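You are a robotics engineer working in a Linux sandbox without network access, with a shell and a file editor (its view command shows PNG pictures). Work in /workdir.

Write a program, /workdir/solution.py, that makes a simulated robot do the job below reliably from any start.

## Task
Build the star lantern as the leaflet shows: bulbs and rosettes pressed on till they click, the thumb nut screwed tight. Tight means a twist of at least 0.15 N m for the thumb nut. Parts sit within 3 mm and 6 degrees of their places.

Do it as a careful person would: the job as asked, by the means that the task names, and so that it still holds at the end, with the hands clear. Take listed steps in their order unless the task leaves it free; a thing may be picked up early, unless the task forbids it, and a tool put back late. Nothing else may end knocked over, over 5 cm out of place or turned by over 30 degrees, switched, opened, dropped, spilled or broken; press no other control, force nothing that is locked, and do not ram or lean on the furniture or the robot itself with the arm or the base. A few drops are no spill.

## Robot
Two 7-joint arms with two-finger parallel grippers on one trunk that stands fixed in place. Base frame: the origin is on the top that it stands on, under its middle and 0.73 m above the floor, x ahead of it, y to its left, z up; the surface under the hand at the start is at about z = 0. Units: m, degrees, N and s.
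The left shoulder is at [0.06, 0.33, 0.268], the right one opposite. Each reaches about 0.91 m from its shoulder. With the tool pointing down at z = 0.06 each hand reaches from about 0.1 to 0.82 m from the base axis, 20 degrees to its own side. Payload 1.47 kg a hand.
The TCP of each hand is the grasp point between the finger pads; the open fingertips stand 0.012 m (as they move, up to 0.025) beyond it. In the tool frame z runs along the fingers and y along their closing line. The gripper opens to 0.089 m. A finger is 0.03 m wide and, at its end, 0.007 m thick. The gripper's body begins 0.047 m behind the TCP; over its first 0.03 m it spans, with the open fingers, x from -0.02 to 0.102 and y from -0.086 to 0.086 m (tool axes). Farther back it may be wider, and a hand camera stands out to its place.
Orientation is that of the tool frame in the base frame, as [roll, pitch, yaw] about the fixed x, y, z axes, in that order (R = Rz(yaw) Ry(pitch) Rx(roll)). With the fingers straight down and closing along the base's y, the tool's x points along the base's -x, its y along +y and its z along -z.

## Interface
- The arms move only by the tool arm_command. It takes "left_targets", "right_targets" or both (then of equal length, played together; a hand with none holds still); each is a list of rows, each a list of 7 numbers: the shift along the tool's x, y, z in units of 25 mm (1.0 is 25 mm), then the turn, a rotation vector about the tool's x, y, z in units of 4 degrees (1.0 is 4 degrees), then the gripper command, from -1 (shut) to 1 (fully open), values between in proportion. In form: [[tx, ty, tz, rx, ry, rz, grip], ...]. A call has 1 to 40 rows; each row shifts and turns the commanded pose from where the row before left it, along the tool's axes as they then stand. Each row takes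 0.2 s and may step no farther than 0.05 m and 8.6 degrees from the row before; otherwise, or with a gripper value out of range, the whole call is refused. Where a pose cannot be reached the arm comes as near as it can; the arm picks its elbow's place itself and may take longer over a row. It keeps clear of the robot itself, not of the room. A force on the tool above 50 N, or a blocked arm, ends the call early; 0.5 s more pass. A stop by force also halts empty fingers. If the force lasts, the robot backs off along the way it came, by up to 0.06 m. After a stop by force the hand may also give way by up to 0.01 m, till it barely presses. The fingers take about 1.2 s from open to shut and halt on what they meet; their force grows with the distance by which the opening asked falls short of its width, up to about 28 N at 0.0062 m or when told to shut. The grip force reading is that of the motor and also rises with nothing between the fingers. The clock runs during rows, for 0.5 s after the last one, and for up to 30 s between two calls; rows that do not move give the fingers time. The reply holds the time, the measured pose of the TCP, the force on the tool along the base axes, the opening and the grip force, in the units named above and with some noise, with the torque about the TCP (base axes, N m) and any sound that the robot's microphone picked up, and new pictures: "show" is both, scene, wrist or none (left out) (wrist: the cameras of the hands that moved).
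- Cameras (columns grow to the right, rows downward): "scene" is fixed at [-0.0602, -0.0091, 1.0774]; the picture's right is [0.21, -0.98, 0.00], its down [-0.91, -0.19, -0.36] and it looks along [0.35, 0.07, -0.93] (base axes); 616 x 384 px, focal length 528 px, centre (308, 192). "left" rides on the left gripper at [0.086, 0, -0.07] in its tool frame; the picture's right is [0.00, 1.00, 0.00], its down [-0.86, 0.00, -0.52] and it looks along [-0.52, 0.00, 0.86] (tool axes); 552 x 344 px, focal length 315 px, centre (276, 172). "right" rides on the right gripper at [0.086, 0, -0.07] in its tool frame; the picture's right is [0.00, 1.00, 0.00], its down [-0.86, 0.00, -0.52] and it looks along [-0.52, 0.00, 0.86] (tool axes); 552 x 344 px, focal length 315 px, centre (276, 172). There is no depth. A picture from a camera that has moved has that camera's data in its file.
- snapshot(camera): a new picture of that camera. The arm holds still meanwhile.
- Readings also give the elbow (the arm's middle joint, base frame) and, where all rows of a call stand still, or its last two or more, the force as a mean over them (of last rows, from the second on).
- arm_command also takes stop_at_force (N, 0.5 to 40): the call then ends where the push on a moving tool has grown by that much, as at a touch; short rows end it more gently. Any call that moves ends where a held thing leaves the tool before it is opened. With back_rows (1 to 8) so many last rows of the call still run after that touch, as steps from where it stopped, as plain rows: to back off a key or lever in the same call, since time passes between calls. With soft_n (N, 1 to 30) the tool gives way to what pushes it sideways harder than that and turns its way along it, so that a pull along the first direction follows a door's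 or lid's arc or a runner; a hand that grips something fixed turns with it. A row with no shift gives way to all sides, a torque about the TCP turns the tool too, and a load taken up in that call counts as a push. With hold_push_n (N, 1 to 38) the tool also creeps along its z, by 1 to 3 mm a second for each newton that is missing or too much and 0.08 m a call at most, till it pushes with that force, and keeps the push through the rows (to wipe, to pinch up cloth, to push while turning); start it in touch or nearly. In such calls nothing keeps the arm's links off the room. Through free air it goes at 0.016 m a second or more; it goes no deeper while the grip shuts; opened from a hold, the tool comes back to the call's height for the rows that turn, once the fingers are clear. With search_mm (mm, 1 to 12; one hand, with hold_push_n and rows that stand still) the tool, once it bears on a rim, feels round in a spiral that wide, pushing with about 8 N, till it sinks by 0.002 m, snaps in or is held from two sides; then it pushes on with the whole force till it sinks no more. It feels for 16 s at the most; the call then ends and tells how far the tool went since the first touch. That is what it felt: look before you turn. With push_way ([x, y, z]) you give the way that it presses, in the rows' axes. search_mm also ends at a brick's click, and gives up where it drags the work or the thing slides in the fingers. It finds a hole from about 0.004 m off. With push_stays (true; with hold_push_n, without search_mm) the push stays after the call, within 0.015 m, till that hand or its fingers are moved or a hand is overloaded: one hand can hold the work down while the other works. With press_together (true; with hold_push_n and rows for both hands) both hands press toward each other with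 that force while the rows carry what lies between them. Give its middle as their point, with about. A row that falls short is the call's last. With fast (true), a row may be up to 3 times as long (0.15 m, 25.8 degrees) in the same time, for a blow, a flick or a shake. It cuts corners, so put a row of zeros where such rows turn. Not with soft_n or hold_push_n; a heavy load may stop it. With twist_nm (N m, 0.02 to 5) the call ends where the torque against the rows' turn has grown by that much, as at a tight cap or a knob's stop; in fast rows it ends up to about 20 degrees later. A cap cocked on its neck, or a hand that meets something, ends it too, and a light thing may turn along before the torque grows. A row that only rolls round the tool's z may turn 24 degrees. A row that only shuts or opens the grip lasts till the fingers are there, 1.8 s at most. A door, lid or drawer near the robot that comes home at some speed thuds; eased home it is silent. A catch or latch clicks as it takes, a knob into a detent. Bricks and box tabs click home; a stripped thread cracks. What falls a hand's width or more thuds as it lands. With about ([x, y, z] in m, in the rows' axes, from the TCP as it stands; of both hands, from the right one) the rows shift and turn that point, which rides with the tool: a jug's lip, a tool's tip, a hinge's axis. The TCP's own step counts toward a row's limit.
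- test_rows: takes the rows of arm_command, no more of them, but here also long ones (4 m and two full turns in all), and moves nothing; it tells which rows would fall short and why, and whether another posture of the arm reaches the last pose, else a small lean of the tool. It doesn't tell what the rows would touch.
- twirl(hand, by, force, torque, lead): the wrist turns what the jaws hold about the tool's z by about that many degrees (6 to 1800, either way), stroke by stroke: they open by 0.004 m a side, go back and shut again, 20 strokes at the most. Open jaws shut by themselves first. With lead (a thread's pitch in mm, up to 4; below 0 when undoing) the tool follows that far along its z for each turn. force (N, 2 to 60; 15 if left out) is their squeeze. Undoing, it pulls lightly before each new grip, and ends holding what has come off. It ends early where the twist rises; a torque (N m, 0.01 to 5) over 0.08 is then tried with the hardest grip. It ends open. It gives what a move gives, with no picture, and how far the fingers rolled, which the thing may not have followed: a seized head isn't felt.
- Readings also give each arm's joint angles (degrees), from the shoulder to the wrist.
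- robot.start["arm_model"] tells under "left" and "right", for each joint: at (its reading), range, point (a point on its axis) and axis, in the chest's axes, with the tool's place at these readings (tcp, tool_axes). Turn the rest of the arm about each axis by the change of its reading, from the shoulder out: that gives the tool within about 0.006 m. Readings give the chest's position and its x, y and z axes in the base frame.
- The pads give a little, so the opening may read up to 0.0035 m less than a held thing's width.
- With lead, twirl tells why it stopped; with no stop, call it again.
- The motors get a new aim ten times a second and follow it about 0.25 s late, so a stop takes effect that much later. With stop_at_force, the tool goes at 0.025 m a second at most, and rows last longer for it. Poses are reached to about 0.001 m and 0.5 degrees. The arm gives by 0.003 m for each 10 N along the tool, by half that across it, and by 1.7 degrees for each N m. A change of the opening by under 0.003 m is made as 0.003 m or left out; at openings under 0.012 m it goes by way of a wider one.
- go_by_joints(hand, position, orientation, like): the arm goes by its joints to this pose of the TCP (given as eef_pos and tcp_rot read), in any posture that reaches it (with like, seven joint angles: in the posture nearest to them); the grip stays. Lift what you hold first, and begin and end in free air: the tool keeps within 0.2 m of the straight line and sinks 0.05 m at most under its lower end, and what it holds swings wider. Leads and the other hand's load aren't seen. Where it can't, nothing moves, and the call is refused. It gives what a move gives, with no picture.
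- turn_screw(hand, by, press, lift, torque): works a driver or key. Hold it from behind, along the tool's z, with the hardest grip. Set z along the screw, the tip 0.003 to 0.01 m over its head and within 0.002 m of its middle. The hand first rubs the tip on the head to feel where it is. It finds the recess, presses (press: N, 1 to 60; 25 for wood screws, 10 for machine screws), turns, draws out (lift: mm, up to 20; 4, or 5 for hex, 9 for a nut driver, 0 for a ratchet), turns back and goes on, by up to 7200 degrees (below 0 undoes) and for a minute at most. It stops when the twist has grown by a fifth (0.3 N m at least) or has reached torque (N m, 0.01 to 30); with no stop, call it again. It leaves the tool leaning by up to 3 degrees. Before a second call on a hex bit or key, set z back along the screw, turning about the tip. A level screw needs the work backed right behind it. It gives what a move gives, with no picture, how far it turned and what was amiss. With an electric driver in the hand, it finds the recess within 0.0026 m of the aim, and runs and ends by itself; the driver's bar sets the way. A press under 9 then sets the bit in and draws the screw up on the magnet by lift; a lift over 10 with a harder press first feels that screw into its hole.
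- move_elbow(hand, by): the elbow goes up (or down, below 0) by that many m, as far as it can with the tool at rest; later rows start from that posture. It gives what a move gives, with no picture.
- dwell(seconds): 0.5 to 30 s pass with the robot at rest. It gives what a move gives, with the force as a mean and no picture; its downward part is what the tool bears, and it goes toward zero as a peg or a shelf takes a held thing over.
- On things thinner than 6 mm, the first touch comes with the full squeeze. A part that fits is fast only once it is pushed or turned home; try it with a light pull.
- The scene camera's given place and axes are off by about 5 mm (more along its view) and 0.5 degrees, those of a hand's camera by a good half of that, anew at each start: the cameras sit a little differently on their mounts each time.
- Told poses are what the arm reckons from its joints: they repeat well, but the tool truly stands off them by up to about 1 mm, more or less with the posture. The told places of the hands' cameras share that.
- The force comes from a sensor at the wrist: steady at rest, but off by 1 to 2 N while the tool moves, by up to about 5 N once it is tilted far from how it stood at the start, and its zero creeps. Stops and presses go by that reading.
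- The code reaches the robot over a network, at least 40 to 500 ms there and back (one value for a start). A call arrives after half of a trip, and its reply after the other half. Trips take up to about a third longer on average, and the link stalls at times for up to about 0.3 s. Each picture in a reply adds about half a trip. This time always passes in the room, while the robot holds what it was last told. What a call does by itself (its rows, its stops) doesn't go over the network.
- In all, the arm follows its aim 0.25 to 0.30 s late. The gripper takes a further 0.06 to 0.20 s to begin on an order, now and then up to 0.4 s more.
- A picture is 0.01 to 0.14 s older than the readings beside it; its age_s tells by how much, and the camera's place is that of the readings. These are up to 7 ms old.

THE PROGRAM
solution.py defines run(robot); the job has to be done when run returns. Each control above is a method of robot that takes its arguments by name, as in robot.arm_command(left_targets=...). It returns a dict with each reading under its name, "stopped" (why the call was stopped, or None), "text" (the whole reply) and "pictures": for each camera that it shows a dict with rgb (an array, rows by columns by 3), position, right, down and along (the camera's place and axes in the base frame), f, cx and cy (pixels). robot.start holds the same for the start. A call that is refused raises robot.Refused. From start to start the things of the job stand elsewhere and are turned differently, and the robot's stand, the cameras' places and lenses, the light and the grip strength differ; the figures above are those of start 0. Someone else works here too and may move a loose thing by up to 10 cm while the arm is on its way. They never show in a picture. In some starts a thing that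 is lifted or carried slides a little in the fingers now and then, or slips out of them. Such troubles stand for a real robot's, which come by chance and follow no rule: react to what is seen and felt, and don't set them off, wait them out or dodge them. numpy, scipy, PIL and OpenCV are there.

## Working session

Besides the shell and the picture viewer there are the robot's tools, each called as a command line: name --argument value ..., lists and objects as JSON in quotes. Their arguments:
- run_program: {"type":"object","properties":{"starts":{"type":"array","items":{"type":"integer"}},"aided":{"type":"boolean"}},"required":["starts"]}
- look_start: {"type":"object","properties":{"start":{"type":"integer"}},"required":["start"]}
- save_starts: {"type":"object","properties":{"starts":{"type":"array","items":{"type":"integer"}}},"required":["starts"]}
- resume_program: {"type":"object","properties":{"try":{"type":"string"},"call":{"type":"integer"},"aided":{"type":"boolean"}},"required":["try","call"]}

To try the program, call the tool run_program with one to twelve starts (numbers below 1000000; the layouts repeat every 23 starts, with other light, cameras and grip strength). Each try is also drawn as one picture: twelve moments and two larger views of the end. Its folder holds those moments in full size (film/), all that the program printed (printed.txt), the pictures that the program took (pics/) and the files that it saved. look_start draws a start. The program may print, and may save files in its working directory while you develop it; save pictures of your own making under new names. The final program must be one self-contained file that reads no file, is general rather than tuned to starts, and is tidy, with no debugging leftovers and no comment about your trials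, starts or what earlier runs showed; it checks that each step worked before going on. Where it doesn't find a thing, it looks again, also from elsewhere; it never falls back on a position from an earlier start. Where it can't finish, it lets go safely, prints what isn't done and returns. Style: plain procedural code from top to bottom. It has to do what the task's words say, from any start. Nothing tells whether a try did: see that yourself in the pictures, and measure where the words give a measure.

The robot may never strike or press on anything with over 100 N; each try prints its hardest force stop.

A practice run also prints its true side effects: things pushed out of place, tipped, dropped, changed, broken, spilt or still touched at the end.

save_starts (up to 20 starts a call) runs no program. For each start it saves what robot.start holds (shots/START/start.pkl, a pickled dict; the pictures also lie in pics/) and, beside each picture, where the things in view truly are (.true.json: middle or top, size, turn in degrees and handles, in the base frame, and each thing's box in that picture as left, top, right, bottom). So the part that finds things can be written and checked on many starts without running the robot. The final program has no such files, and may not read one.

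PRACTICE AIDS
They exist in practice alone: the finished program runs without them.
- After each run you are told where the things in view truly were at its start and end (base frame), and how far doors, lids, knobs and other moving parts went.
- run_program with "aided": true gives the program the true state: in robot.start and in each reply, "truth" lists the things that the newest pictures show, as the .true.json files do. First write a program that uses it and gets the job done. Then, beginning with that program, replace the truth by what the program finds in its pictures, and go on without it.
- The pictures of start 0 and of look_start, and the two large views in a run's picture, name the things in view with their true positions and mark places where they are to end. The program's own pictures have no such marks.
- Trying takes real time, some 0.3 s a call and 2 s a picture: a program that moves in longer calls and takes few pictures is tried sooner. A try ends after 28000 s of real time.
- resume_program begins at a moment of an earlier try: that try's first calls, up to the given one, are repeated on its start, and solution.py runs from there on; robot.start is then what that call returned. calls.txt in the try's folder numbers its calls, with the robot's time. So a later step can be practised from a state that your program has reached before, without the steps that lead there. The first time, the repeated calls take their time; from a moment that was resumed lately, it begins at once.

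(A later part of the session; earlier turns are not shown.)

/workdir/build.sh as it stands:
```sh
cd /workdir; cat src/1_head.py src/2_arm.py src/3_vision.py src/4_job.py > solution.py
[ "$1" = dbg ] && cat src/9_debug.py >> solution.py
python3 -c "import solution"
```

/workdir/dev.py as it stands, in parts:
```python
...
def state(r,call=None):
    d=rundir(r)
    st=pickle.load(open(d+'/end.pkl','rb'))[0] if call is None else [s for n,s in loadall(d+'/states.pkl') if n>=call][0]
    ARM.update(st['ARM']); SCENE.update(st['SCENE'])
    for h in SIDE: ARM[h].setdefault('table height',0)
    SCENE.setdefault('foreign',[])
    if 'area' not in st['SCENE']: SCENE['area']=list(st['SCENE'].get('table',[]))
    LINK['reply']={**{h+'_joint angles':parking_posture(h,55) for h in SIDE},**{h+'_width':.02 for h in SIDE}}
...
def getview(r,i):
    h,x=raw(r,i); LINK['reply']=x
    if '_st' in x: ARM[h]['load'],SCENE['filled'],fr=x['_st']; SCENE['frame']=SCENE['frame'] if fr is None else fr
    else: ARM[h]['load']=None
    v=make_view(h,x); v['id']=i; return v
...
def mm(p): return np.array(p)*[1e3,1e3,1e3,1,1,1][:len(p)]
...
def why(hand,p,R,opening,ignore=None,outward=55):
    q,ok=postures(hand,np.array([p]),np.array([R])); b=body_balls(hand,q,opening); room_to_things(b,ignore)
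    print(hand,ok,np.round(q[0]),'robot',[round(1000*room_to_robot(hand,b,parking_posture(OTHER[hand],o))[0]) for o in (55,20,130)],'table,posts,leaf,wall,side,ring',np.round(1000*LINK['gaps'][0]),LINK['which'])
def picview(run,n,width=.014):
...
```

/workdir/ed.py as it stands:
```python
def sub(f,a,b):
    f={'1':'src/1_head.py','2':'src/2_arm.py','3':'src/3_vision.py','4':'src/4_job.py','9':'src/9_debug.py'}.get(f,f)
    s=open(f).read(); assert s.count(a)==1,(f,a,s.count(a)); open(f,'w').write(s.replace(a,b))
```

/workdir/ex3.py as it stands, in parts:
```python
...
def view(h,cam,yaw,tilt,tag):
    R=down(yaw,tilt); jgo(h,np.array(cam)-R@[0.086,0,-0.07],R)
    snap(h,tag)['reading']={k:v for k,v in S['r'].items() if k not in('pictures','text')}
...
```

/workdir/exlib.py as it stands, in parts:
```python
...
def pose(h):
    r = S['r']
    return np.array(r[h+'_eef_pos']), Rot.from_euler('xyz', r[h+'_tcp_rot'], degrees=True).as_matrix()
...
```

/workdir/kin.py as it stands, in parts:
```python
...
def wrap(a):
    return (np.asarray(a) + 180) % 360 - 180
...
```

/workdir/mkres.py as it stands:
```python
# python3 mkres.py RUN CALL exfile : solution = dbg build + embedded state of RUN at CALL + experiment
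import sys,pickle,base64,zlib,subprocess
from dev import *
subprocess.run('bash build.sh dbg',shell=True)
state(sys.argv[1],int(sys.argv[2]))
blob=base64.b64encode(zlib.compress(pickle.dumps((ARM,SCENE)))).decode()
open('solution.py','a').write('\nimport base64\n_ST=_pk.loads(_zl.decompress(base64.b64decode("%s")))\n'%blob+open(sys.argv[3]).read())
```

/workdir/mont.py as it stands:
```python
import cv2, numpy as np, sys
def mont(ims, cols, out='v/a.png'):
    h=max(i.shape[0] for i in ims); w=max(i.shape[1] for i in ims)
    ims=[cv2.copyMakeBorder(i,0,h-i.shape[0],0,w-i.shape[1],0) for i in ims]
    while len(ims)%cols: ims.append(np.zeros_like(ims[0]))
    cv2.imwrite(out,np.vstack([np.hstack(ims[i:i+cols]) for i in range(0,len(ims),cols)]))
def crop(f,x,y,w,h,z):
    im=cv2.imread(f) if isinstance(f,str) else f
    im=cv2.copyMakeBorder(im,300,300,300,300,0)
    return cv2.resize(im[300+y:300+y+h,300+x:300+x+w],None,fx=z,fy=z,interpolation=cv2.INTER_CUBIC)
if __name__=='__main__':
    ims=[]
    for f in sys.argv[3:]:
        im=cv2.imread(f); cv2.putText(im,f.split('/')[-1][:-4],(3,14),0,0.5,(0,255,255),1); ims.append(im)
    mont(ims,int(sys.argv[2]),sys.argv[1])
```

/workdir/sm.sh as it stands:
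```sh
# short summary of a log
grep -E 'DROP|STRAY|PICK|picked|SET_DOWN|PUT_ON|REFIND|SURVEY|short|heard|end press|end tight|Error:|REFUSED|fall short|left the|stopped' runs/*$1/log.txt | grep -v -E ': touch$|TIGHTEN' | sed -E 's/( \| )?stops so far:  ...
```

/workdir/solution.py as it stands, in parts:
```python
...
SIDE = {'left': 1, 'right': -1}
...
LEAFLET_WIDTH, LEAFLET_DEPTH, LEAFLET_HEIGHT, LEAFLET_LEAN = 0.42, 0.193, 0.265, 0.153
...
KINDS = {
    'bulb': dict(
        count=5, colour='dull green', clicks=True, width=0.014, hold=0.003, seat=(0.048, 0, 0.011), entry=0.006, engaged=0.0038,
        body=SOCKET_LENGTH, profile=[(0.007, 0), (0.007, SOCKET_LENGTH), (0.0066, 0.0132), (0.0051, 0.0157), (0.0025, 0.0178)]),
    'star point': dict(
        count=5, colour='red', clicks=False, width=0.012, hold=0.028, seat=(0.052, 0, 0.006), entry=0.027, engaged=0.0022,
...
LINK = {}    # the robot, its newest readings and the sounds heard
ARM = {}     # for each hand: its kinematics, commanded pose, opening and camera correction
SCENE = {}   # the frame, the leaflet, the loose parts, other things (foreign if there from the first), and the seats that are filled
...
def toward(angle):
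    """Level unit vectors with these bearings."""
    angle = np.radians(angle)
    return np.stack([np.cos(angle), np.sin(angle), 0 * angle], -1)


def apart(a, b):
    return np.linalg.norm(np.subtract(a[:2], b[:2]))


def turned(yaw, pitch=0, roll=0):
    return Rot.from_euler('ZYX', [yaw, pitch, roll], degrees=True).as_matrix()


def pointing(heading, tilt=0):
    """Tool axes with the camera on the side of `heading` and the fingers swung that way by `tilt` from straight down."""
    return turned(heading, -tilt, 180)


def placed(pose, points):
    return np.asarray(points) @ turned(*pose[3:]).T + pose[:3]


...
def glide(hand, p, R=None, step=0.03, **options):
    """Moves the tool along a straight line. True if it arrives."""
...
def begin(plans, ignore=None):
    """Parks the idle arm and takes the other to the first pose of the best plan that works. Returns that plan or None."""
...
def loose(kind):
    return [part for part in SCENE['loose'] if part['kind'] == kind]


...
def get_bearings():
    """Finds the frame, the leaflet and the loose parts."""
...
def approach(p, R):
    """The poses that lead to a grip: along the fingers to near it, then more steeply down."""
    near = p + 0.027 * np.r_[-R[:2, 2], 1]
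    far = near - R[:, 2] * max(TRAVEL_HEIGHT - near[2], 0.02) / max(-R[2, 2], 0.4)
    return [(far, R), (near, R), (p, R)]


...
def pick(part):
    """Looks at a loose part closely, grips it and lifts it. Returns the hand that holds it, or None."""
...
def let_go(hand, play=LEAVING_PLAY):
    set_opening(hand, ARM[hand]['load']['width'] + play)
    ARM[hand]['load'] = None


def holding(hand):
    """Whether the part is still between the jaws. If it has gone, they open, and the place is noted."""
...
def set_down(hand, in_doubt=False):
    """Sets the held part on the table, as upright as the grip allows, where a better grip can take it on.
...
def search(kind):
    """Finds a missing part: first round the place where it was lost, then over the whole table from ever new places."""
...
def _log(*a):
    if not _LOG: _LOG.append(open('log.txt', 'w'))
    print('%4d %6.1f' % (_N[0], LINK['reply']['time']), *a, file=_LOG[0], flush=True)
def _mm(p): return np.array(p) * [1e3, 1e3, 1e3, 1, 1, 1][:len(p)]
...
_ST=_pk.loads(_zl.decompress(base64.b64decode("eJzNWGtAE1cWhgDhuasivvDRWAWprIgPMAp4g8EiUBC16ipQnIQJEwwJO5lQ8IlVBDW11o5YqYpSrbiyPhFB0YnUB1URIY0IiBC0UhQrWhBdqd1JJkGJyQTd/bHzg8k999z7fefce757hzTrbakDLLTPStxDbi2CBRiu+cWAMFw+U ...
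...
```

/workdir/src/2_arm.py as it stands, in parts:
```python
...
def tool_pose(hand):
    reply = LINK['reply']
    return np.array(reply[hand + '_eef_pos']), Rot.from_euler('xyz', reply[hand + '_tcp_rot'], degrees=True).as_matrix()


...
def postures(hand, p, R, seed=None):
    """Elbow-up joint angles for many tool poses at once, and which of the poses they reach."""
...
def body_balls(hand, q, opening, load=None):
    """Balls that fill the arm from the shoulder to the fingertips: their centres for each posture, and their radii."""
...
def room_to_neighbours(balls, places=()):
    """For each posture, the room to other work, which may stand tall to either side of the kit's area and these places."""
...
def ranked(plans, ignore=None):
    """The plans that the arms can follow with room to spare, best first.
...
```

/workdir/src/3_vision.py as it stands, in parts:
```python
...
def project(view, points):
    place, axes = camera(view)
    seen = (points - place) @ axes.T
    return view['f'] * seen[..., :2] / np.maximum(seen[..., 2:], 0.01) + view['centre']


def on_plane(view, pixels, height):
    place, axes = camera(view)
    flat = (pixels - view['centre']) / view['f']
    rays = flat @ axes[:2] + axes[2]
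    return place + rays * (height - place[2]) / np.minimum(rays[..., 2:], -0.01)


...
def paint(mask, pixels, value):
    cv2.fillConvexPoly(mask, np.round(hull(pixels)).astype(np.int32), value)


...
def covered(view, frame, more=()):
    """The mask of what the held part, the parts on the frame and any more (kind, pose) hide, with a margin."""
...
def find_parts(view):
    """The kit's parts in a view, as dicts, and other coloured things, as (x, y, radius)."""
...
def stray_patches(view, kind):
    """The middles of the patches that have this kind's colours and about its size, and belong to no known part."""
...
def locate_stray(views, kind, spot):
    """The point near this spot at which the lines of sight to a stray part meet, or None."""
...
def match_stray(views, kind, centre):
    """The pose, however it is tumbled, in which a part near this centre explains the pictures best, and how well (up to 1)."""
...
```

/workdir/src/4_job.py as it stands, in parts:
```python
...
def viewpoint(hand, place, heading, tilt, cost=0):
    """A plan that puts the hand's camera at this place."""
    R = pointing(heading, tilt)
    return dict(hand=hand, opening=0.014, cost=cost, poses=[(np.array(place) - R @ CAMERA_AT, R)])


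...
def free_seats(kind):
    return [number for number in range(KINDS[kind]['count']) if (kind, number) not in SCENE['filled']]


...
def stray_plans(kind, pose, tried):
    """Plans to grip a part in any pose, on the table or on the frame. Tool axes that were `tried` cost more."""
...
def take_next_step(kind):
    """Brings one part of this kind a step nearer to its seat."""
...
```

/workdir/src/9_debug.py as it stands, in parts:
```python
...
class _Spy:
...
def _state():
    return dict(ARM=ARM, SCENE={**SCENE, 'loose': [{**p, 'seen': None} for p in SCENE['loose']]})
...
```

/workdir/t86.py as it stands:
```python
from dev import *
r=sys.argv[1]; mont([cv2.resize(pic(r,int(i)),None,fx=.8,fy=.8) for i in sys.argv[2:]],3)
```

View /workdir/v/a.png

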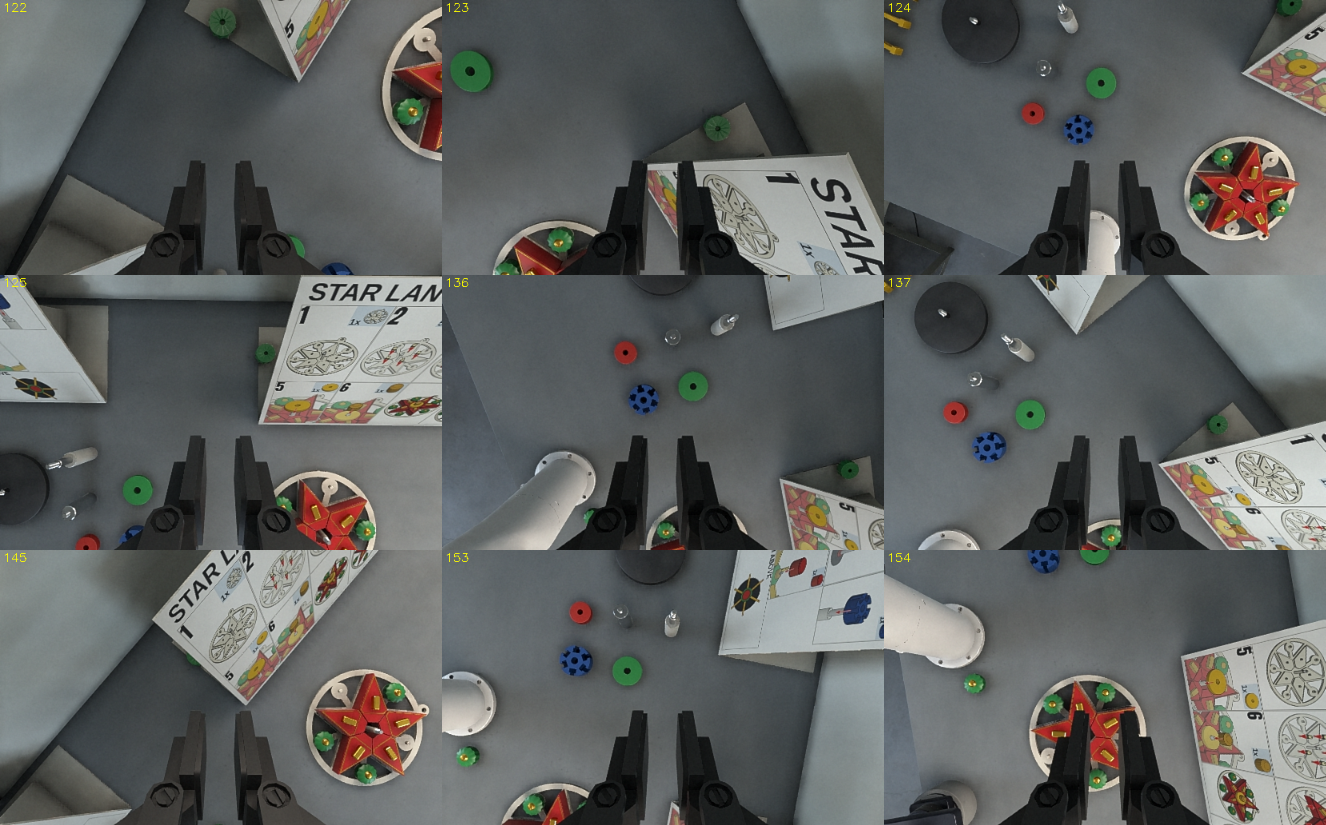

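```bash
cd /workdir && sed -n 400,470p src/3_vision.py; cat > t97.py <<'E'
from dev import *
r='045_start116'; state(r,635); out=[]
for i in (122,124,136,137):
    v=getview(r,i); im=(255*np.clip(v['rgb'][...,::-1]/200.,0,1)**.6).astype('u1')
    c=project(v,placed(SCENE['leaflet'],np.array([[.1,.18,0.03]])))[0]; o=(c-90).astype(int); Z=3
    im=crop(im,*o,180,180,Z)
    for y,col in ((.21,(0,0,255)),(.15,(0,255,255))):
        P=project(v,placed(SCENE['leaflet'],np.array([[0,y,0],[LEAFLET_DEPTH,y,0],[LEAFLET_LEAN,y,LEAFLET_HEIGHT]])))
        cv2.polylines(im,[((P-o+.5)*Z).astype(np.int32)],True,col,1)
    out.append(im)
mont(out,2)
E
python3 t97.py
```

```text
            point = min(near, key=lambda point: apart(point, spot))
            sight = point - camera(view)[0]
            lines.append((np.eye(3) - np.outer(sight, sight) / (sight @ sight), point))
    if len(lines) < 2:
        return None
    return np.linalg.lstsq(np.vstack([across for across, _ in lines]),
                           np.hstack([across @ point for across, point in lines]), rcond=None)[0]


def match_stray(views, kind, centre):
    """The pose, however it is tumbled, in which a part near this centre explains the pictures best, and how well (up to 1)."""
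    body, top = pieces(kind)
    middle, size = 0.45 * shape(kind).max(0) * UP, np.ptp(shape(kind), axis=0).max()
    crops = []
    for view in views:
        pixel, cell = project(view, centre), size / 40 * view['f'] / ((centre - view['place']) @ view['axes'][2])
        grid = pixel + cell * np.stack(np.mgrid[-40:41, -40:41][::-1], -1)
        masks = np.array([sample(mask, grid) for mask in colours(view, kind)])
        crops.append((view, pixel, cell, (3 * masks - masks.max(0) - 1) * sample(unexplained(view), grid)))
    most = sum(np.maximum(rewards.max(0), 0).sum() for *_, rewards in crops)

    def mismatch(x, turn):
        R = (Rot.from_rotvec(x[3:]) * turn).as_matrix()
        foot, reward = centre + x[:3] * size / 2 - R @ middle, 0
        points = foot + np.vstack([body, top]) @ R.T
        for view, pixel, cell, rewards in crops:
            pixels = (project(view, points) - pixel) / cell + 40
            in_front = (view['place'] - foot) @ R[:, 2] > KINDS[kind]['body']
            drawn = draw(np.zeros((81, 81), np.uint8), pixels[:len(body)], pixels[len(body):], in_front)
            reward += rewards[0][drawn == 1].sum() + rewards[1][drawn == 2].sum()
        return 1 - reward / max(most, 1) + 15 * max(-0.001 - points[:, 2].min(), 0)

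    turns = [Rot.from_euler('ZYZ', [yaw, lean, spin], degrees=True) for lean in range(0, 181, 18)
             for yaw in np.arange(0, 360, 20 / max(np.sin(np.radians(lean)), 0.01))
             for spin in range(0, 360, 24 if kind == 'star point' else 360)]
    turns.sort(key=lambda turn: mismatch(np.zeros(6), turn))
    options = dict(initial_simplex=0.2 * np.eye(7, 6) - 0.03, maxfev=300)
    best, turn = min([(minimize(mismatch, np.zeros(6), (turn,), 'Nelder-Mead', options=options), turn) for turn in turns[:8]],
                     key=lambda found: found[0].fun)
    turn = Rot.from_rotvec(best.x[3:]) * turn
    return np.r_[centre + best.x[:3] * size / 2 - turn.apply(middle), turn.as_euler('ZYX', degrees=True)], 1 - best.fun


def right_way_round(views, pose):
    """The stray thumb nut's pose, turned end over end if the pictures show its dark hole at the other end."""
    height, votes = shape('thumb nut')[:, 2].max(), 0
    for view in views:
        sight = view['place'] - placed(pose, height / 2 * UP)
        facing = sight @ turned(*pose[3:])[:, 2] / np.linalg.norm(sight)
        near_end, circle = (facing > 0) * height * UP, toward(np.arange(0, 360, 30))
        middle, rim = (sample(view['grey'], project(view, placed(pose, near_end + radius * circle))) for radius in (0.002, 0.0085))
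        votes += facing ** 3 * (-2 if middle.min() < 0.6 * np.percentile(rim, 25) else 1)
    flipped = Rot.from_matrix(turned(*pose[3:]) @ turned(0, 180))
    return pose if votes > 0 else np.r_[placed(pose, height * UP), flipped.as_euler('ZYX', degrees=True)]


def top_is_up(view, kind, pose):
    """Whether a standing part shows its top: a rosette its bead, and the thumb nut its closed end."""
    if kind == 'rosette':
        drawn = draw(np.zeros_like(view['free']), *[project(view, placed(pose, piece)) for piece in pieces(kind)], True)
        bead = (drawn == 2) * view['free']
        return np.sum(bead * colours(view, kind)[1]) >= 0.25 * bead.sum()
    return kind != 'thumb nut' or right_way_round([view], pose) is pose
```

View /workdir/v/a.png

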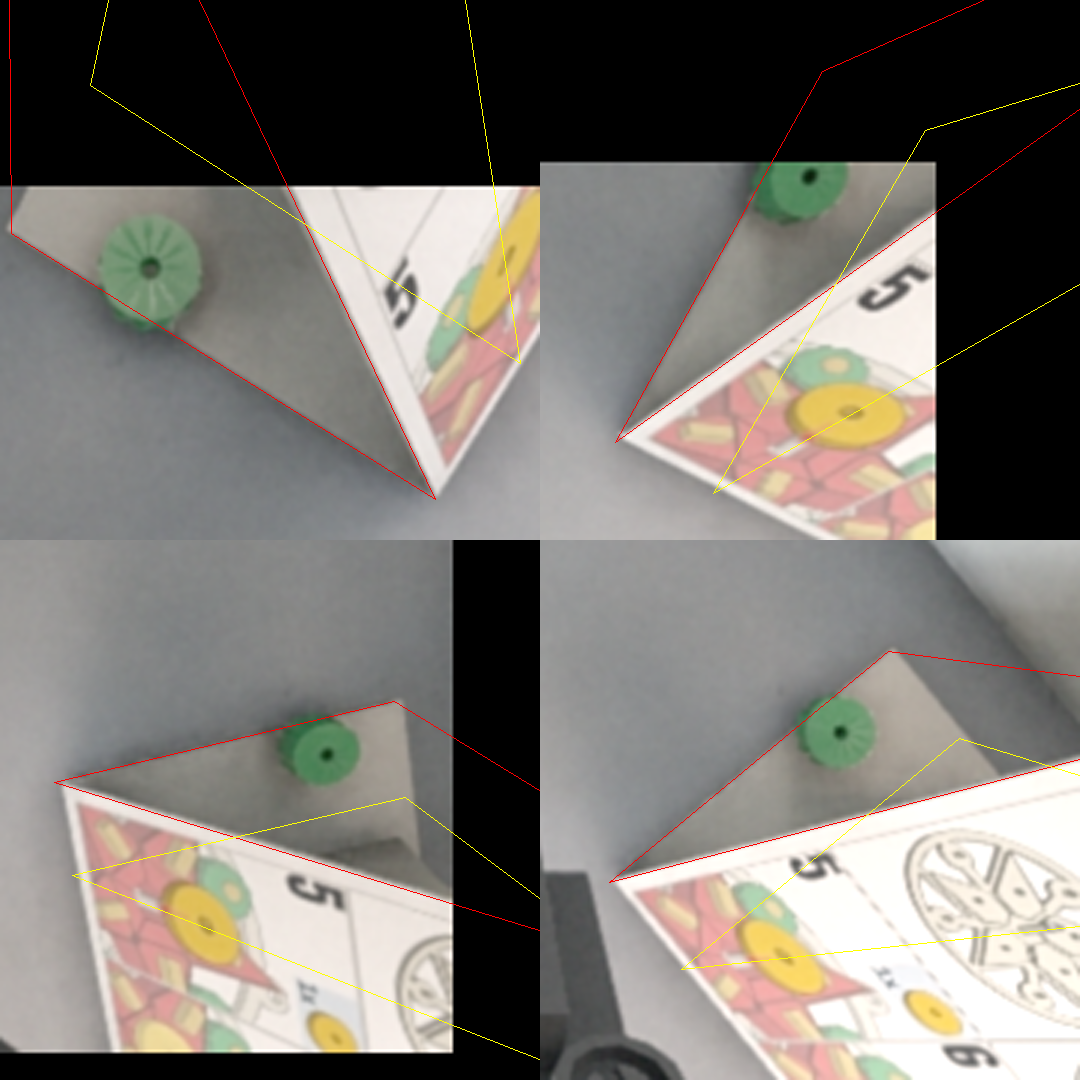

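```bash
cd /workdir && cat > e16.py <<'E'
from ed import sub
sub('1',"LEAFLET_WIDTH, LEAFLET_DEPTH, LEAFLET_HEIGHT, LEAFLET_LEAN = 0.42, 0.193, 0.265, 0.153","LEAFLET_WIDTH, LEAFLET_HEIGHT, LEAFLET_LEAN, PROP_WIDTH = 0.42, 0.265, 0.153, 0.26")
sub('2','''def room_to_things(balls, ignore=None):''','''def room_to_leaflet(points):
    """How far these points are from the leaning leaflet. Low down, its stand is open at both ends as far as the prop."""
    behind, across, height = np.moveaxis((points - SCENE['leaflet'][:3]) @ turned(SCENE['leaflet'][3]), -1, 0)
    slope = np.arctan2(LEAFLET_HEIGHT, LEAFLET_LEAN)
    before = np.maximum(height * np.cos(slope) - behind * np.sin(slope), height - LEAFLET_HEIGHT)
    outside = np.hypot(np.maximum(before, 0), np.maximum(np.abs(across) - LEAFLET_WIDTH / 2, 0))
    return np.maximum(outside, np.min([-before, np.abs(across) - PROP_WIDTH / 2, 0.17 - height], 0)) - 0.004


def room_to_things(balls, ignore=None):''')
sub('2','''        axes = turned(SCENE['leaflet'][3])
        behind, across, height = np.moveaxis((centres - SCENE['leaflet'][:3]) @ axes, 2, 0)
        slope = np.arctan2(LEAFLET_HEIGHT, LEAFLET_LEAN)
        before = np.maximum(height * np.cos(slope) - behind * np.sin(slope), height - LEAFLET_HEIGHT)
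        gaps.append(np.hypot(np.maximum(before, 0), np.maximum(np.abs(across) - LEAFLET_WIDTH / 2, 0)) - 0.004)
        gaps.append(LEAFLET_LEAN + 0.01 - behind)
''','''        gaps.append(room_to_leaflet(centres))
        gaps.append(LEAFLET_LEAN + 0.01 - (centres - SCENE['leaflet'][:3]) @ toward(SCENE['leaflet'][3]))
''')
sub('2',"np.maximum(height - 0.02, 0)) + (radii < 0.01))","np.maximum(centres[..., 2] - 0.02, 0)) + (radii < 0.01))")
sub('3','''    section = ((-0.005, 0), (LEAFLET_DEPTH, 0), (LEAFLET_LEAN, LEAFLET_HEIGHT + 0.005))
    wedge = [(x, side * (LEAFLET_WIDTH / 2 + 0.003), z) for x, z in section for side in (1, -1)]
    paint(mask, project(view, placed(SCENE['leaflet'], wedge)), 0)
''','''    section = ((-0.005, 0), (0.01, 0), (LEAFLET_LEAN + 0.01, LEAFLET_HEIGHT), (LEAFLET_LEAN, LEAFLET_HEIGHT + 0.005))
    sheet = [(x, side * (LEAFLET_WIDTH / 2 + 0.003), z) for x, z in section for side in (1, -1)]
    paint(mask, project(view, placed(SCENE['leaflet'], sheet)), 0)
''')
sub('4','''                sight = pointing(side, lean) @ [-0.36, 0, 0.93]
                cost = abs(lean - tilt) / 30 + (0 if heading is None else abs(wrap(side - heading)) / 40)
                plans.append(viewpoint(hand, spot - distance * sight, side, lean, cost))
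''','''                eye = spot - distance * pointing(side, lean) @ [-0.36, 0, 0.93]
                screened = room_to_leaflet(np.linspace(eye, spot, 30)[:-6]).min() < 0.01
                cost = abs(lean - tilt) / 30 + (0 if heading is None else abs(wrap(side - heading)) / 40) + 6 * screened
                plans.append(viewpoint(hand, eye, side, lean, cost))
''')
E
python3 e16.py && grep -n LEAFLET_DEPTH src/*.py; cat > t98.py <<'E'
from dev import *
import dev, multiprocessing as mp
new=dev.open_table
def old(view):
    mask = view['free'].copy()
    section = ((-0.005, 0), (.193, 0), (LEAFLET_LEAN, LEAFLET_HEIGHT + 0.005))
    wedge = [(x, side * (LEAFLET_WIDTH / 2 + 0.003), z) for x, z in section for side in (1, -1)]
    paint(mask, project(view, placed(SCENE['leaflet'], wedge)), 0)
    return mask * (1 - covered(view, SCENE['frame']))
def one(r):
    state(r,0); out=[]
    for i in range(1,19):
        v=getview(r,i); res=[]
        for f in (old,new):
            dev.open_table=f; P,O=find_parts(v)
            res.append([(p['kind'],*mm(p['pose'])[:2].round()) for p in P if p['sure']]+[('other',*mm(o)[:2].round()) for o in O]+[('stray '+k,*mm(on_plane(v,px,.015))[:2].round()) for k in KINDS for px in stray_patches(v,k)])
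        for a,b,t in ((res[0],res[1],'lost'),(res[1],res[0],'new')):
            out+=[(r,i,t,x[0],int(x[1]),int(x[2])) for x in a if not any(x[0]==y[0] and apart(x[1:],y[1:])<8 for y in b)]
    return out
R=[d[5:-11] for d in sorted(glob.glob('runs/03[1-7]*/states.pkl'))][:40]
with mp.Pool() as P:
    for o in P.map(one,R):
        for x in o: print(x)
print(len(R))
E
time OMP_NUM_THREADS=1 python3 t98.py 2>&1 | tail -30
cat > ex19.py <<'E'
def run(robot):
    robot=_Spy(robot); LINK.update(robot=robot, reply=robot.start, clicks=0)
    ARM.update(_ST[0]); SCENE.update(_ST[1])
    for h in SIDE:
        ARM[h].update(aim=tool_pose(h), load=None, opening=LINK['reply'][h+'_width'])
    SCENE['loose']=[x for x in SCENE['loose'] if apart(x['pose'],[.59,.286])>.04]
    SCENE['lost']=np.array([.59,.286,0])
    try:
        for i in range(6):
            if len(free_seats('rosette'))>1: take_next_step('rosette')
    except RuntimeError as e: print(e)
    _pk.dump((_state(), _FITS), open('end.pkl', 'wb'))
E
python3 mkres.py 045_start116 588 ex19.py; sed -n 645,649p runs/045_start116/calls.txt; grep -E '^ *600 ' runs/045_start116/log.txt | head -1 | cut -c1-40
```

```text
('031_start68', 6, 'new', 'stray bulb', 778, -23)
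('032_start68', 6, 'new', 'stray bulb', 772, -39)
('036_start18', 2, 'new', 'stray bulb', 751, 101)
40
645 904.0 s arm_command
646 905.9 s arm_command
647 907.3 s arm_command
648 908.8 s arm_command
649 911.8 s go_by_joints
 600  905.9     . arm_c l [589.4 285.9 1
real	3m21.242s
user	6m15.545s
sys	0m1.394s
```

resume_program --try "045_start116" --call 647

```text
start 116: the program ran to its end; ended at 1188 s after 170 calls; force stops 2, the hardest at 60 N; side effects: none; picture: runs/046_start116/film.png
truly, at the start (base frame, m): lantern frame middle [0.272, 0.054, 0.029], turned 176.0 degrees; star point middle [0.285, -0.182, 0.019], turned -167.0 degrees; star point middle [0.267, -0.282, 0.019], turned 18.0 degrees; star point middle [0.384, -0.414, 0.019], turned 16.0 degrees; star point middle [0.394, -0.173, 0.019], turned 82.0 degrees; star point middle [0.559, -0.329, 0.019], turned -152.0 degrees; centre disc middle [0.227, -0.408, 0.006], turned -76.0 degrees; rosette middle [0.306, 0.299, 0.009], turned 98.0 degrees; rosette middle [0.09, 0.23, 0.009], turned 75.0 degrees; plug-in bulb middle [0.419, 0.3, 0.007], turned 76.0 degrees; rosette middle [0.448, 0.173, 0.009], turned 41.0 degrees; plug-in bulb middle [0.478, 0.413, 0.007], turned 174.0 degrees; rosette middle [0.59, 0.286, 0.009], turned 123.0 degrees; rosette middle [0.485, 0.347, 0.009], turned 44.0 degrees; thumb nut middle [0.495, -0.25, 0.012], turned 106.0 degrees; lantern leaflet middle [0.594, 0.004, 0.133], turned -90.0 degrees
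truly, at the end (base frame, m): lantern frame middle [0.284, 0.09, 0.029], turned 140.0 degrees; star point middle [0.226, 0.049, 0.028], turned -135.0 degrees; star point middle [0.347, 0.112, 0.025], turned 14.0 degrees; star point middle [0.228, 0.115, 0.036], turned 175.0 degrees; star point middle [0.293, 0.156, 0.025], turned 86.0 degrees; star point middle [0.311, 0.038, 0.031], turned -30.0 degrees; centre disc middle [0.227, -0.408, 0.006], turned -76.0 degrees; rosette middle [0.232, 0.158, 0.016], turned 116.0 degrees; rosette middle [0.09, 0.23, 0.009], turned 75.0 degrees; rosette middle [0.331, 0.173, 0.016], turned 80.0 degrees; rosette middle [0.24, -0.145, 0.009], turned -32.0 degrees; plug-in bulb middle [0.199, 0.102, 0.007], turned 95.0 degrees; rosette middle [0.3, 0.013, 0.016], turned 10.0 degrees; thumb nut middle [0.495, -0.25, 0.012], turned 106.0 degrees; lantern leaflet middle [0.594, 0.004, 0.133], turned -90.0 degrees
```

```bash
cd /workdir && bash sm.sh 046_start116 900; grep -E 'STRAY|ranked [0-9]+ -> 0|end rescue' runs/046_start116/log.txt | sed -E 's/ +/ /g' | cut -c1-170 | head -12
```

```text
9 PICK RESCUE [579.9 278.4 15. ] lean 3 score 0.84 dn | 41 ros(360,-145) l on s7.9 s7.3 s7.9 dn | 67 ros(240,-145) l on 80 stopped in row 8 (left hand): the force on the tool passed its limit at 60 N (the readings are from after the stop); the commanded pose i dn | 87 ros(240,-145) l on s6.9 s2.9 s4.2 dn 122 PICK RESCUE [ 284.8 -159.4 15. ] lean 5 score 0.89 dn | 149 ros(285,-160) l on 163 stopped in row 8 (left hand): the force on the tool passed its limit at 58 N (the readings are from after the stop); the commanded pose  dn 

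 24 941.1 STRAY rosette [3, 4, 5, 6] [579.7 278.2 7.3] [ 580.1 278.4 1.3 -166.4 2.7 -2.1] lean 3 score 0.84
 41 978.6 end rescue True
 134 1123.8 STRAY rosette [20, 21, 22, 23] [ 284.5 -159.5 6.4] [ 284.9 -159.7 1. 8.2 -3.1 -3.3] lean 5 score 0.89
 149 1153.6 end rescue True
```

```bash
cd /workdir && grep -E ' view ' runs/046_start116/log.txt | awk '{printf "%s:%s%s ",$1,$4,substr($5,1,1)}'; python3 t86.py 046_start116 1 9 10
```

```text
5:1l 9:2l 13:3l 17:4l 20:5l 24:6l 44:7l 46:8l 53:9l 55:10l 70:11l 72:12l 79:13l 90:14l 92:15l 99:16l 101:17l 119:18l 122:19l 125:20l 128:21l 131:22l 134:23l 153:24l 155:25l 162:26l 
```

View /workdir/v/a.png

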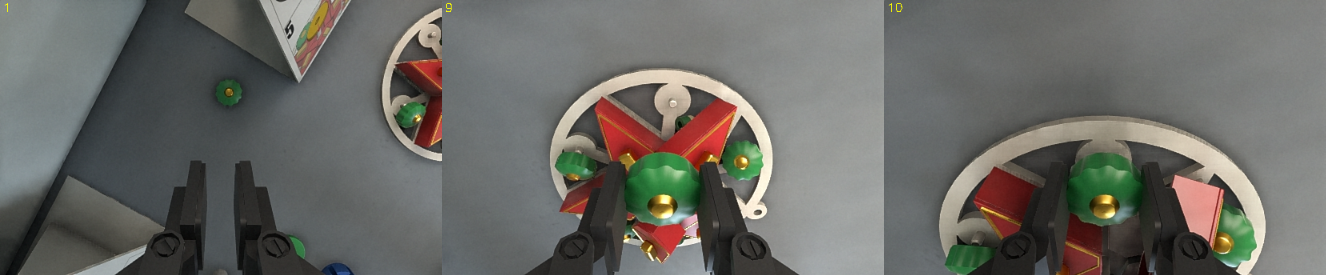

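```bash
cd /workdir && cat > ex20.py <<'E'
def build():
    get_bearings()
    g=np.random.default_rng(int(SCENE['frame'][0]*1e6))
    L=SCENE['leaflet']
    for kind in ('rosette','bulb','rosette','thumb nut','centre disc','rosette','bulb'):
        hand=None
        for _ in range(3):
            if not hand and loose(kind): hand=pick(min(loose(kind),key=lambda p:(len(p['failed']),apart(p['pose'],[.35,0]))))
        if not hand: continue
        plans=[]
        for s in (1,-1):
            for tilt in (45,55,65):
              for dh in (0,15,30,45):
                R=pointing(L[3]-s*(90-dh),tilt); spot=placed(L,[g.uniform(.07,.12),s*(.21-g.uniform(-.005,.025)),.03])
                p=spot-R@ARM[hand]['load']['at']
                plans.append(dict(hand=hand,opening=ARM[hand]['load']['width']+.011,cost=0,poses=approach(p,R),spot=spot))
        plan=begin(plans)
        if not plan or not holding(hand):
            print(kind,'no way in')
            if holding(hand): set_down(hand)
            continue
        for p,R in plan['poses'][1:]: glide(hand,p,R,step=.015)
        let_go(hand,.011); _log('DROP')
        for p,R in plan['poses'][1::-1]: glide(hand,p,R,step=.015)
        SCENE['lost']=plan['spot']*[1,1.3,0]; n=len(loose(kind)); t=LINK['reply']['time']
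        try:
            for _ in range(3):
                if SCENE['lost'] is not None: search(kind)
        except RuntimeError as e: print(e)
        print(kind,_mm((plan['spot']-L[:3])@turned(L[3])).round(),'found' if len(loose(kind))>n else 'NOT',round(LINK['reply']['time']-t),_mm(SCENE['loose'][-1]['pose'][:2]).round())
E
bash build.sh dbg; cat ex20.py >> solution.py; python3 -c "import solution"
```

```text
(no output)
```

run_program --starts '[1,2,18,20]'

```text
start 1: the program ran to its end; ended at 313 s after 177 calls; force stops 0; side effects: none; picture: runs/047_start1/film.png
truly, at the start (base frame, m): lantern frame middle [0.272, 0.054, 0.029], turned 176.0 degrees; star point middle [0.285, -0.182, 0.019], turned -167.0 degrees; star point middle [0.267, -0.282, 0.019], turned 18.0 degrees; star point middle [0.384, -0.414, 0.019], turned 16.0 degrees; star point middle [0.394, -0.173, 0.019], turned 82.0 degrees; star point middle [0.559, -0.329, 0.019], turned -152.0 degrees; centre disc middle [0.227, -0.408, 0.006], turned -76.0 degrees; plug-in bulb middle [0.235, 0.303, 0.007], turned 176.0 degrees; rosette middle [0.306, 0.299, 0.009], turned 98.0 degrees; plug-in bulb middle [0.338, 0.357, 0.007], turned 131.0 degrees; rosette middle [0.09, 0.23, 0.009], turned 75.0 degrees; plug-in bulb middle [0.419, 0.3, 0.007], turned 76.0 degrees; rosette middle [0.448, 0.173, 0.009], turned 41.0 degrees; plug-in bulb middle [0.478, 0.413, 0.007], turned 174.0 degrees; rosette middle [0.59, 0.286, 0.009], turned 123.0 degrees; rosette middle [0.485, 0.347, 0.009], turned 44.0 degrees
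truly, at the end (base frame, m): lantern frame middle [0.272, 0.054, 0.029], turned 176.0 degrees; star point middle [0.285, -0.182, 0.019], turned -167.0 degrees; star point middle [0.267, -0.282, 0.019], turned 18.0 degrees; star point middle [0.384, -0.414, 0.019], turned 16.0 degrees; star point middle [0.394, -0.173, 0.019], turned 82.0 degrees; star point middle [0.559, -0.329, 0.019], turned -152.0 degrees; centre disc middle [0.435, 0.155, 0.006], turned 59.0 degrees; plug-in bulb middle [0.235, 0.303, 0.007], turned 176.0 degrees; rosette middle [0.306, 0.299, 0.009], turned 98.0 degrees; plug-in bulb middle [0.338, 0.357, 0.007], turned 131.0 degrees; rosette middle [0.09, 0.23, 0.009], turned 75.0 degrees; plug-in bulb middle [0.42, -0.055, 0.009], turned -87.0 degrees; rosette middle [0.375, 0.245, 0.009], turned 70.0 degrees; plug-in bulb middle [0.478, 0.413, 0.007], turned 174.0 degrees; rosette middle [0.59, 0.286, 0.009], turned 123.0 degrees; rosette middle [0.485, 0.347, 0.009], turned 44.0 degrees
rosette no way in
bulb no way in
rosette no way in
thumb nut no way in
centre disc no way in
rosette no way in
bulb no way in
The lantern is built; 0 clicks were heard.
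filled 0 cpu 32

start 2: the program ran to its end; ended at 317 s after 182 calls; force stops 0; side effects: none; picture: runs/047_start2/film.png
truly, at the start (base frame, m): lantern frame middle [0.386, -0.013, 0.029], turned -88.0 degrees; star point middle [0.584, -0.306, 0.019], turned 13.0 degrees; star point middle [0.327, -0.412, 0.019], turned 41.0 degrees; star point middle [0.148, -0.208, 0.019], turned -105.0 degrees; star point middle [0.404, -0.223, 0.019], turned -1.0 degrees; star point middle [0.19, -0.08, 0.019], turned -171.0 degrees; centre disc middle [0.284, -0.273, 0.006], turned -130.0 degrees; plug-in bulb middle [0.224, 0.202, 0.007], turned -86.0 degrees; rosette middle [0.33, 0.287, 0.009], turned -147.0 degrees; rosette middle [0.181, 0.047, 0.009], turned -45.0 degrees; plug-in bulb middle [0.34, 0.341, 0.007], turned -43.0 degrees; rosette middle [0.158, 0.153, 0.009], turned 158.0 degrees; plug-in bulb middle [0.165, -0.022, 0.007], turned 31.0 degrees; rosette middle [0.43, 0.267, 0.009], turned 150.0 degrees; plug-in bulb middle [0.276, 0.262, 0.007], turned -130.0 degrees; rosette middle [0.4, 0.183, 0.009], turned 152.0 degrees
truly, at the end (base frame, m): lantern frame middle [0.386, -0.013, 0.029], turned -88.0 degrees; star point middle [0.584, -0.306, 0.019], turned 13.0 degrees; star point middle [0.327, -0.412, 0.019], turned 41.0 degrees; star point middle [0.148, -0.208, 0.019], turned -105.0 degrees; star point middle [0.404, -0.223, 0.019], turned -1.0 degrees; star point middle [0.19, -0.08, 0.019], turned -171.0 degrees; centre disc middle [0.33, -0.311, 0.006], turned -145.0 degrees; plug-in bulb middle [0.224, 0.202, 0.007], turned -86.0 degrees; rosette middle [0.33, 0.287, 0.009], turned -147.0 degrees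; rosette middle [0.255, -0.175, 0.009], turned -15.0 degrees; plug-in bulb middle [0.34, 0.341, 0.007], turned -43.0 degrees; rosette middle [0.158, 0.153, 0.009], turned 158.0 degrees; plug-in bulb middle [0.18, 0.005, 0.009], turned 46.0 degrees; rosette middle [0.43, 0.267, 0.009], turned 150.0 degrees; plug-in bulb middle [0.276, 0.262, 0.007], turned -130.0 degrees; rosette middle [0.435, 0.17, 0.009], turned 167.0 degrees
rosette no way in
bulb no way in
rosette no way in
thumb nut no way in
centre disc no way in
rosette no way in
bulb no way in
The lantern is built; 0 clicks were heard.
filled 0 cpu 32

start 18: the program ran to its end; ended at 344 s after 199 calls; force stops 0; side effects: none; picture: runs/047_start18/film.png
truly, at the start (base frame, m): lantern frame middle [0.369, -0.054, 0.029], turned -94.0 degrees; star point middle [0.491, -0.403, 0.019], turned -158.0 degrees; star point middle [0.249, -0.288, 0.019], turned 91.0 degrees; star point middle [0.149, -0.219, 0.019], turned 52.0 degrees; star point middle [0.369, -0.269, 0.019], turned -23.0 degrees; star point middle [0.351, -0.442, 0.019], turned -176.0 degrees; centre disc middle [0.194, -0.385, 0.006], turned 20.0 degrees; plug-in bulb middle [0.066, 0.177, 0.007], turned -179.0 degrees; rosette middle [0.274, 0.314, 0.009], turned -171.0 degrees; plug-in bulb middle [0.316, 0.118, 0.007], turned -40.0 degrees; rosette middle [0.253, 0.172, 0.009], turned -56.0 degrees; plug-in bulb middle [0.364, 0.13, 0.007], turned -61.0 degrees; rosette middle [0.441, 0.107, 0.009], turned 20.0 degrees; plug-in bulb middle [0.357, 0.34, 0.007], turned -11.0 degrees; rosette middle [0.148, -0.032, 0.009], turned 173.0 degrees; rosette middle [0.397, 0.209, 0.009], turned -93.0 degrees
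truly, at the end (base frame, m): lantern frame middle [0.369, -0.054, 0.029], turned -94.0 degrees; star point middle [0.491, -0.403, 0.019], turned -158.0 degrees; star point middle [0.249, -0.288, 0.019], turned 91.0 degrees; star point middle [0.149, -0.219, 0.019], turned 52.0 degrees; star point middle [0.369, -0.269, 0.019], turned -23.0 degrees; star point middle [0.351, -0.442, 0.019], turned -176.0 degrees; centre disc middle [0.435, -0.22, 0.006], turned 138.0 degrees; plug-in bulb middle [0.066, 0.177, 0.007], turned -179.0 degrees; rosette middle [0.274, 0.314, 0.009], turned -171.0 degrees; plug-in bulb middle [0.124, -0.127, 0.009], turned 43.0 degrees; rosette middle [0.253, 0.172, 0.009], turned -56.0 degrees; plug-in bulb middle [0.344, 0.14, 0.009], turned -178.0 degrees; rosette middle [0.435, 0.109, 0.009], turned 34.0 degrees; plug-in bulb middle [0.357, 0.34, 0.007], turned -11.0 degrees; rosette middle [0.148, -0.032, 0.009], turned 173.0 degrees; plug-in bulb middle [0.277, 0.245, 0.007], turned 125.0 degrees
rosette no way in
bulb no way in
rosette no way in
thumb nut no way in
centre disc no way in
rosette no way in
bulb no way in
The lantern is built; 0 clicks were heard.
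filled 0 cpu 34

start 20: the program ran to its end; ended at 326 s after 177 calls; force stops 0; side effects: none; picture: runs/047_start20/film.png
truly, at the start (base frame, m): lantern frame middle [0.361, 0.013, 0.029], turned -83.0 degrees; star point middle [0.165, -0.103, 0.019], turned 19.0 degrees; star point middle [0.391, -0.363, 0.019], turned -164.0 degrees; star point middle [0.24, -0.404, 0.019], turned -69.0 degrees; star point middle [0.32, -0.262, 0.019], turned -149.0 degrees; star point middle [0.043, -0.119, 0.019], turned -102.0 degrees; centre disc middle [0.626, -0.219, 0.006], turned -176.0 degrees; plug-in bulb middle [0.372, 0.335, 0.007], turned 163.0 degrees; rosette middle [0.119, 0.05, 0.009], turned -58.0 degrees; plug-in bulb middle [0.49, 0.36, 0.007], turned 52.0 degrees; rosette middle [0.283, 0.166, 0.009], turned -106.0 degrees; plug-in bulb middle [0.157, -0.026, 0.007], turned -38.0 degrees; rosette middle [0.343, 0.281, 0.009], turned 98.0 degrees; plug-in bulb middle [0.223, 0.358, 0.007], turned -169.0 degrees; rosette middle [0.149, 0.198, 0.009], turned -56.0 degrees; plug-in bulb middle [0.323, 0.351, 0.007], turned -125.0 degrees
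truly, at the end (base frame, m): lantern frame middle [0.361, 0.013, 0.029], turned -83.0 degrees; star point middle [0.165, -0.103, 0.019], turned 19.0 degrees; star point middle [0.391, -0.363, 0.019], turned -164.0 degrees; star point middle [0.24, -0.404, 0.019], turned -69.0 degrees; star point middle [0.32, -0.262, 0.019], turned -149.0 degrees; star point middle [0.043, -0.119, 0.019], turned -102.0 degrees; centre disc middle [0.18, 0.11, 0.006], turned -56.0 degrees; plug-in bulb middle [0.372, 0.335, 0.007], turned 163.0 degrees; rosette middle [0.119, 0.05, 0.009], turned -58.0 degrees; plug-in bulb middle [0.49, 0.36, 0.007], turned 52.0 degrees; rosette middle [0.27, 0.2, 0.009], turned -105.0 degrees; plug-in bulb middle [0.45, -0.25, 0.009], turned 88.0 degrees; rosette middle [0.343, 0.281, 0.009], turned 98.0 degrees; plug-in bulb middle [0.223, 0.358, 0.007], turned -169.0 degrees; rosette middle [0.149, 0.198, 0.009], turned -56.0 degrees; plug-in bulb middle [0.323, 0.351, 0.007], turned -125.0 degrees
rosette no way in
bulb no way in
rosette no way in
thumb nut no way in
centre disc no way in
rosette no way in
bulb no way in
The lantern is built; 0 clicks were heard.
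filled 0 cpu 32
```

```bash
cd /workdir && grep -h 'ranked 24 ' runs/047*/log.txt | awk '{print $4,$5,$6}' | sort | uniq -c; cat > t99.py <<'E'
from dev import *
state('045_start116',635); L=SCENE['leaflet']
for h in SIDE: ARM[h]['load']=None
for dh,tilt in ((0,45),(20,45),(20,60),(40,60)):
    R=pointing(-(90-dh),tilt); p=placed(L,[.11,.2,.012])-R@[0,0,.02]
    for P,_ in approach(p,R)[::2]:
        print(dh,tilt,mm(P).round(),end=' '); why('left',P,R,.047)
        q,_=postures('left',P[None],R[None]); print('      nb',1000*room_to_neighbours(body_balls('left',q,.047)))
E
python3 t99.py | sed 's/table,posts,leaf,wall,side,ring//'
```

```text
     28 24 -> 0
0 45 [607. 324. 140.] left [ True] [ -17.   29.    2.   99.   45.   73. -127.] robot [190, 190, 190]  [141. 251.  73. -17. 280.] [25]
      nb [-21.2]
0 45 [607. 218.  26.] left [ True] [  -6.   39.    4.  104.   55.   56. -133.] robot [182, 182, 182]  [ 27. 189.  -3. -17. 180.] [25]
      nb [78.8]
20 45 [566. 317. 140.] left [ True] [ -16.   13.    2.  123.   58.   55. -124.] robot [189, 189, 189]  [141. 239.  69.  41. 237.] [25]
      nb [-9.3]
20 45 [602. 217.  26.] left [ True] [  -5.   32.    6.  117.   74.   41. -133.] robot [181, 181, 181]  [ 27. 168.  -4.   5. 160.] [26]
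      nb [90.3]
20 60 [539. 390. 140.] left [ True] [ -32.   20.    2.  120.   62.   73. -139.] robot [205, 205, 205]  [132. 199. 147.  71. 270.] [25]
      nb [-73.]
20 60 [601. 220.  22.] left [ True] [ -11.   37.    6.  116.   85.   54. -148.] robot [185, 185, 185]  [ 14. 169.  -7.   9. 158.] [19]
      nb [50.]
40 60 [480. 356. 140.] left [ True] [ -27.   -1.    0.  148.   83.   58. -142.] robot [189, 189, 189]  [132. 153. 133. 141. 206.] [27]
      nb [-48.1]
40 60 [596. 217.  22.] left [ True] [  -7.   31.    7.  126.  114.   45. -158.] robot [182, 182, 182]  [ 14. 143. -14.  25. 134.] [24]
      nb [90.6]
```

```bash
cd /workdir && cat > t100.py <<'E'
from dev import *
r='045_start116'; state(r,635); rep=dict(LINK['reply'])
V=[getview(r,i) for i in (122,123,125,137)]; LINK['reply']=rep
s=locate_stray(V,'rosette',np.array([.62,.2,0])); pose,sc=match_stray(V,'rosette',s); print(mm(pose),sc)
P=stray_plans('rosette',pose,[]); print(len(P),[(p['hand'],round(float(p['cost']),1)) for p in ranked(P)])
for y in (.25,.235,.22,.2):
    print(y,[len(ranked(stray_plans('rosette',np.r_[x,y,pose[2:]],[]))) for x in (.53,.56,.59,.62)])
E
python3 t100.py
```

```text
[ 634.1  205.2   23.4  143.8   14.9 -175.3] 0.9721336364746094
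1152 []
0.25 [99, 70, 38, 11]
0.235 [32, 35, 20, 3]
0.22 [4, 9, 12, 0]
0.2 [0, 0, 2, 0]
```

```bash
cd /workdir && cat > e17.py <<'E'
from ed import sub
sub('1',"LEAFLET_WIDTH, LEAFLET_HEIGHT, LEAFLET_LEAN, PROP_WIDTH = 0.42, 0.265, 0.153, 0.26","LEAFLET_WIDTH, LEAFLET_HEIGHT, LEAFLET_LEAN = 0.42, 0.265, 0.153")
sub('2',"How far these points are from the leaning leaflet. Low down, its stand is open at both ends as far as the prop.","How far these points are from the leaning leaflet and its stand.")
sub('2','''    outside = np.hypot(np.maximum(before, 0), np.maximum(np.abs(across) - LEAFLET_WIDTH / 2, 0))
    return np.maximum(outside, np.min([-before, np.abs(across) - PROP_WIDTH / 2, 0.17 - height], 0)) - 0.004
''','''    return np.hypot(np.maximum(before, 0), np.maximum(np.abs(across) - LEAFLET_WIDTH / 2, 0)) - 0.004
''')
E
python3 e17.py && bash build.sh && awk 'length>140' solution.py | wc -l && md5sum solution.py && mkdir -p old48 && cp -r src solution.py old48/ && diff old38/solution.py solution.py | grep -c '^[<>]'
```

```text
0
fbd23dc874687067bc570c272febbb3f  solution.py
89
```

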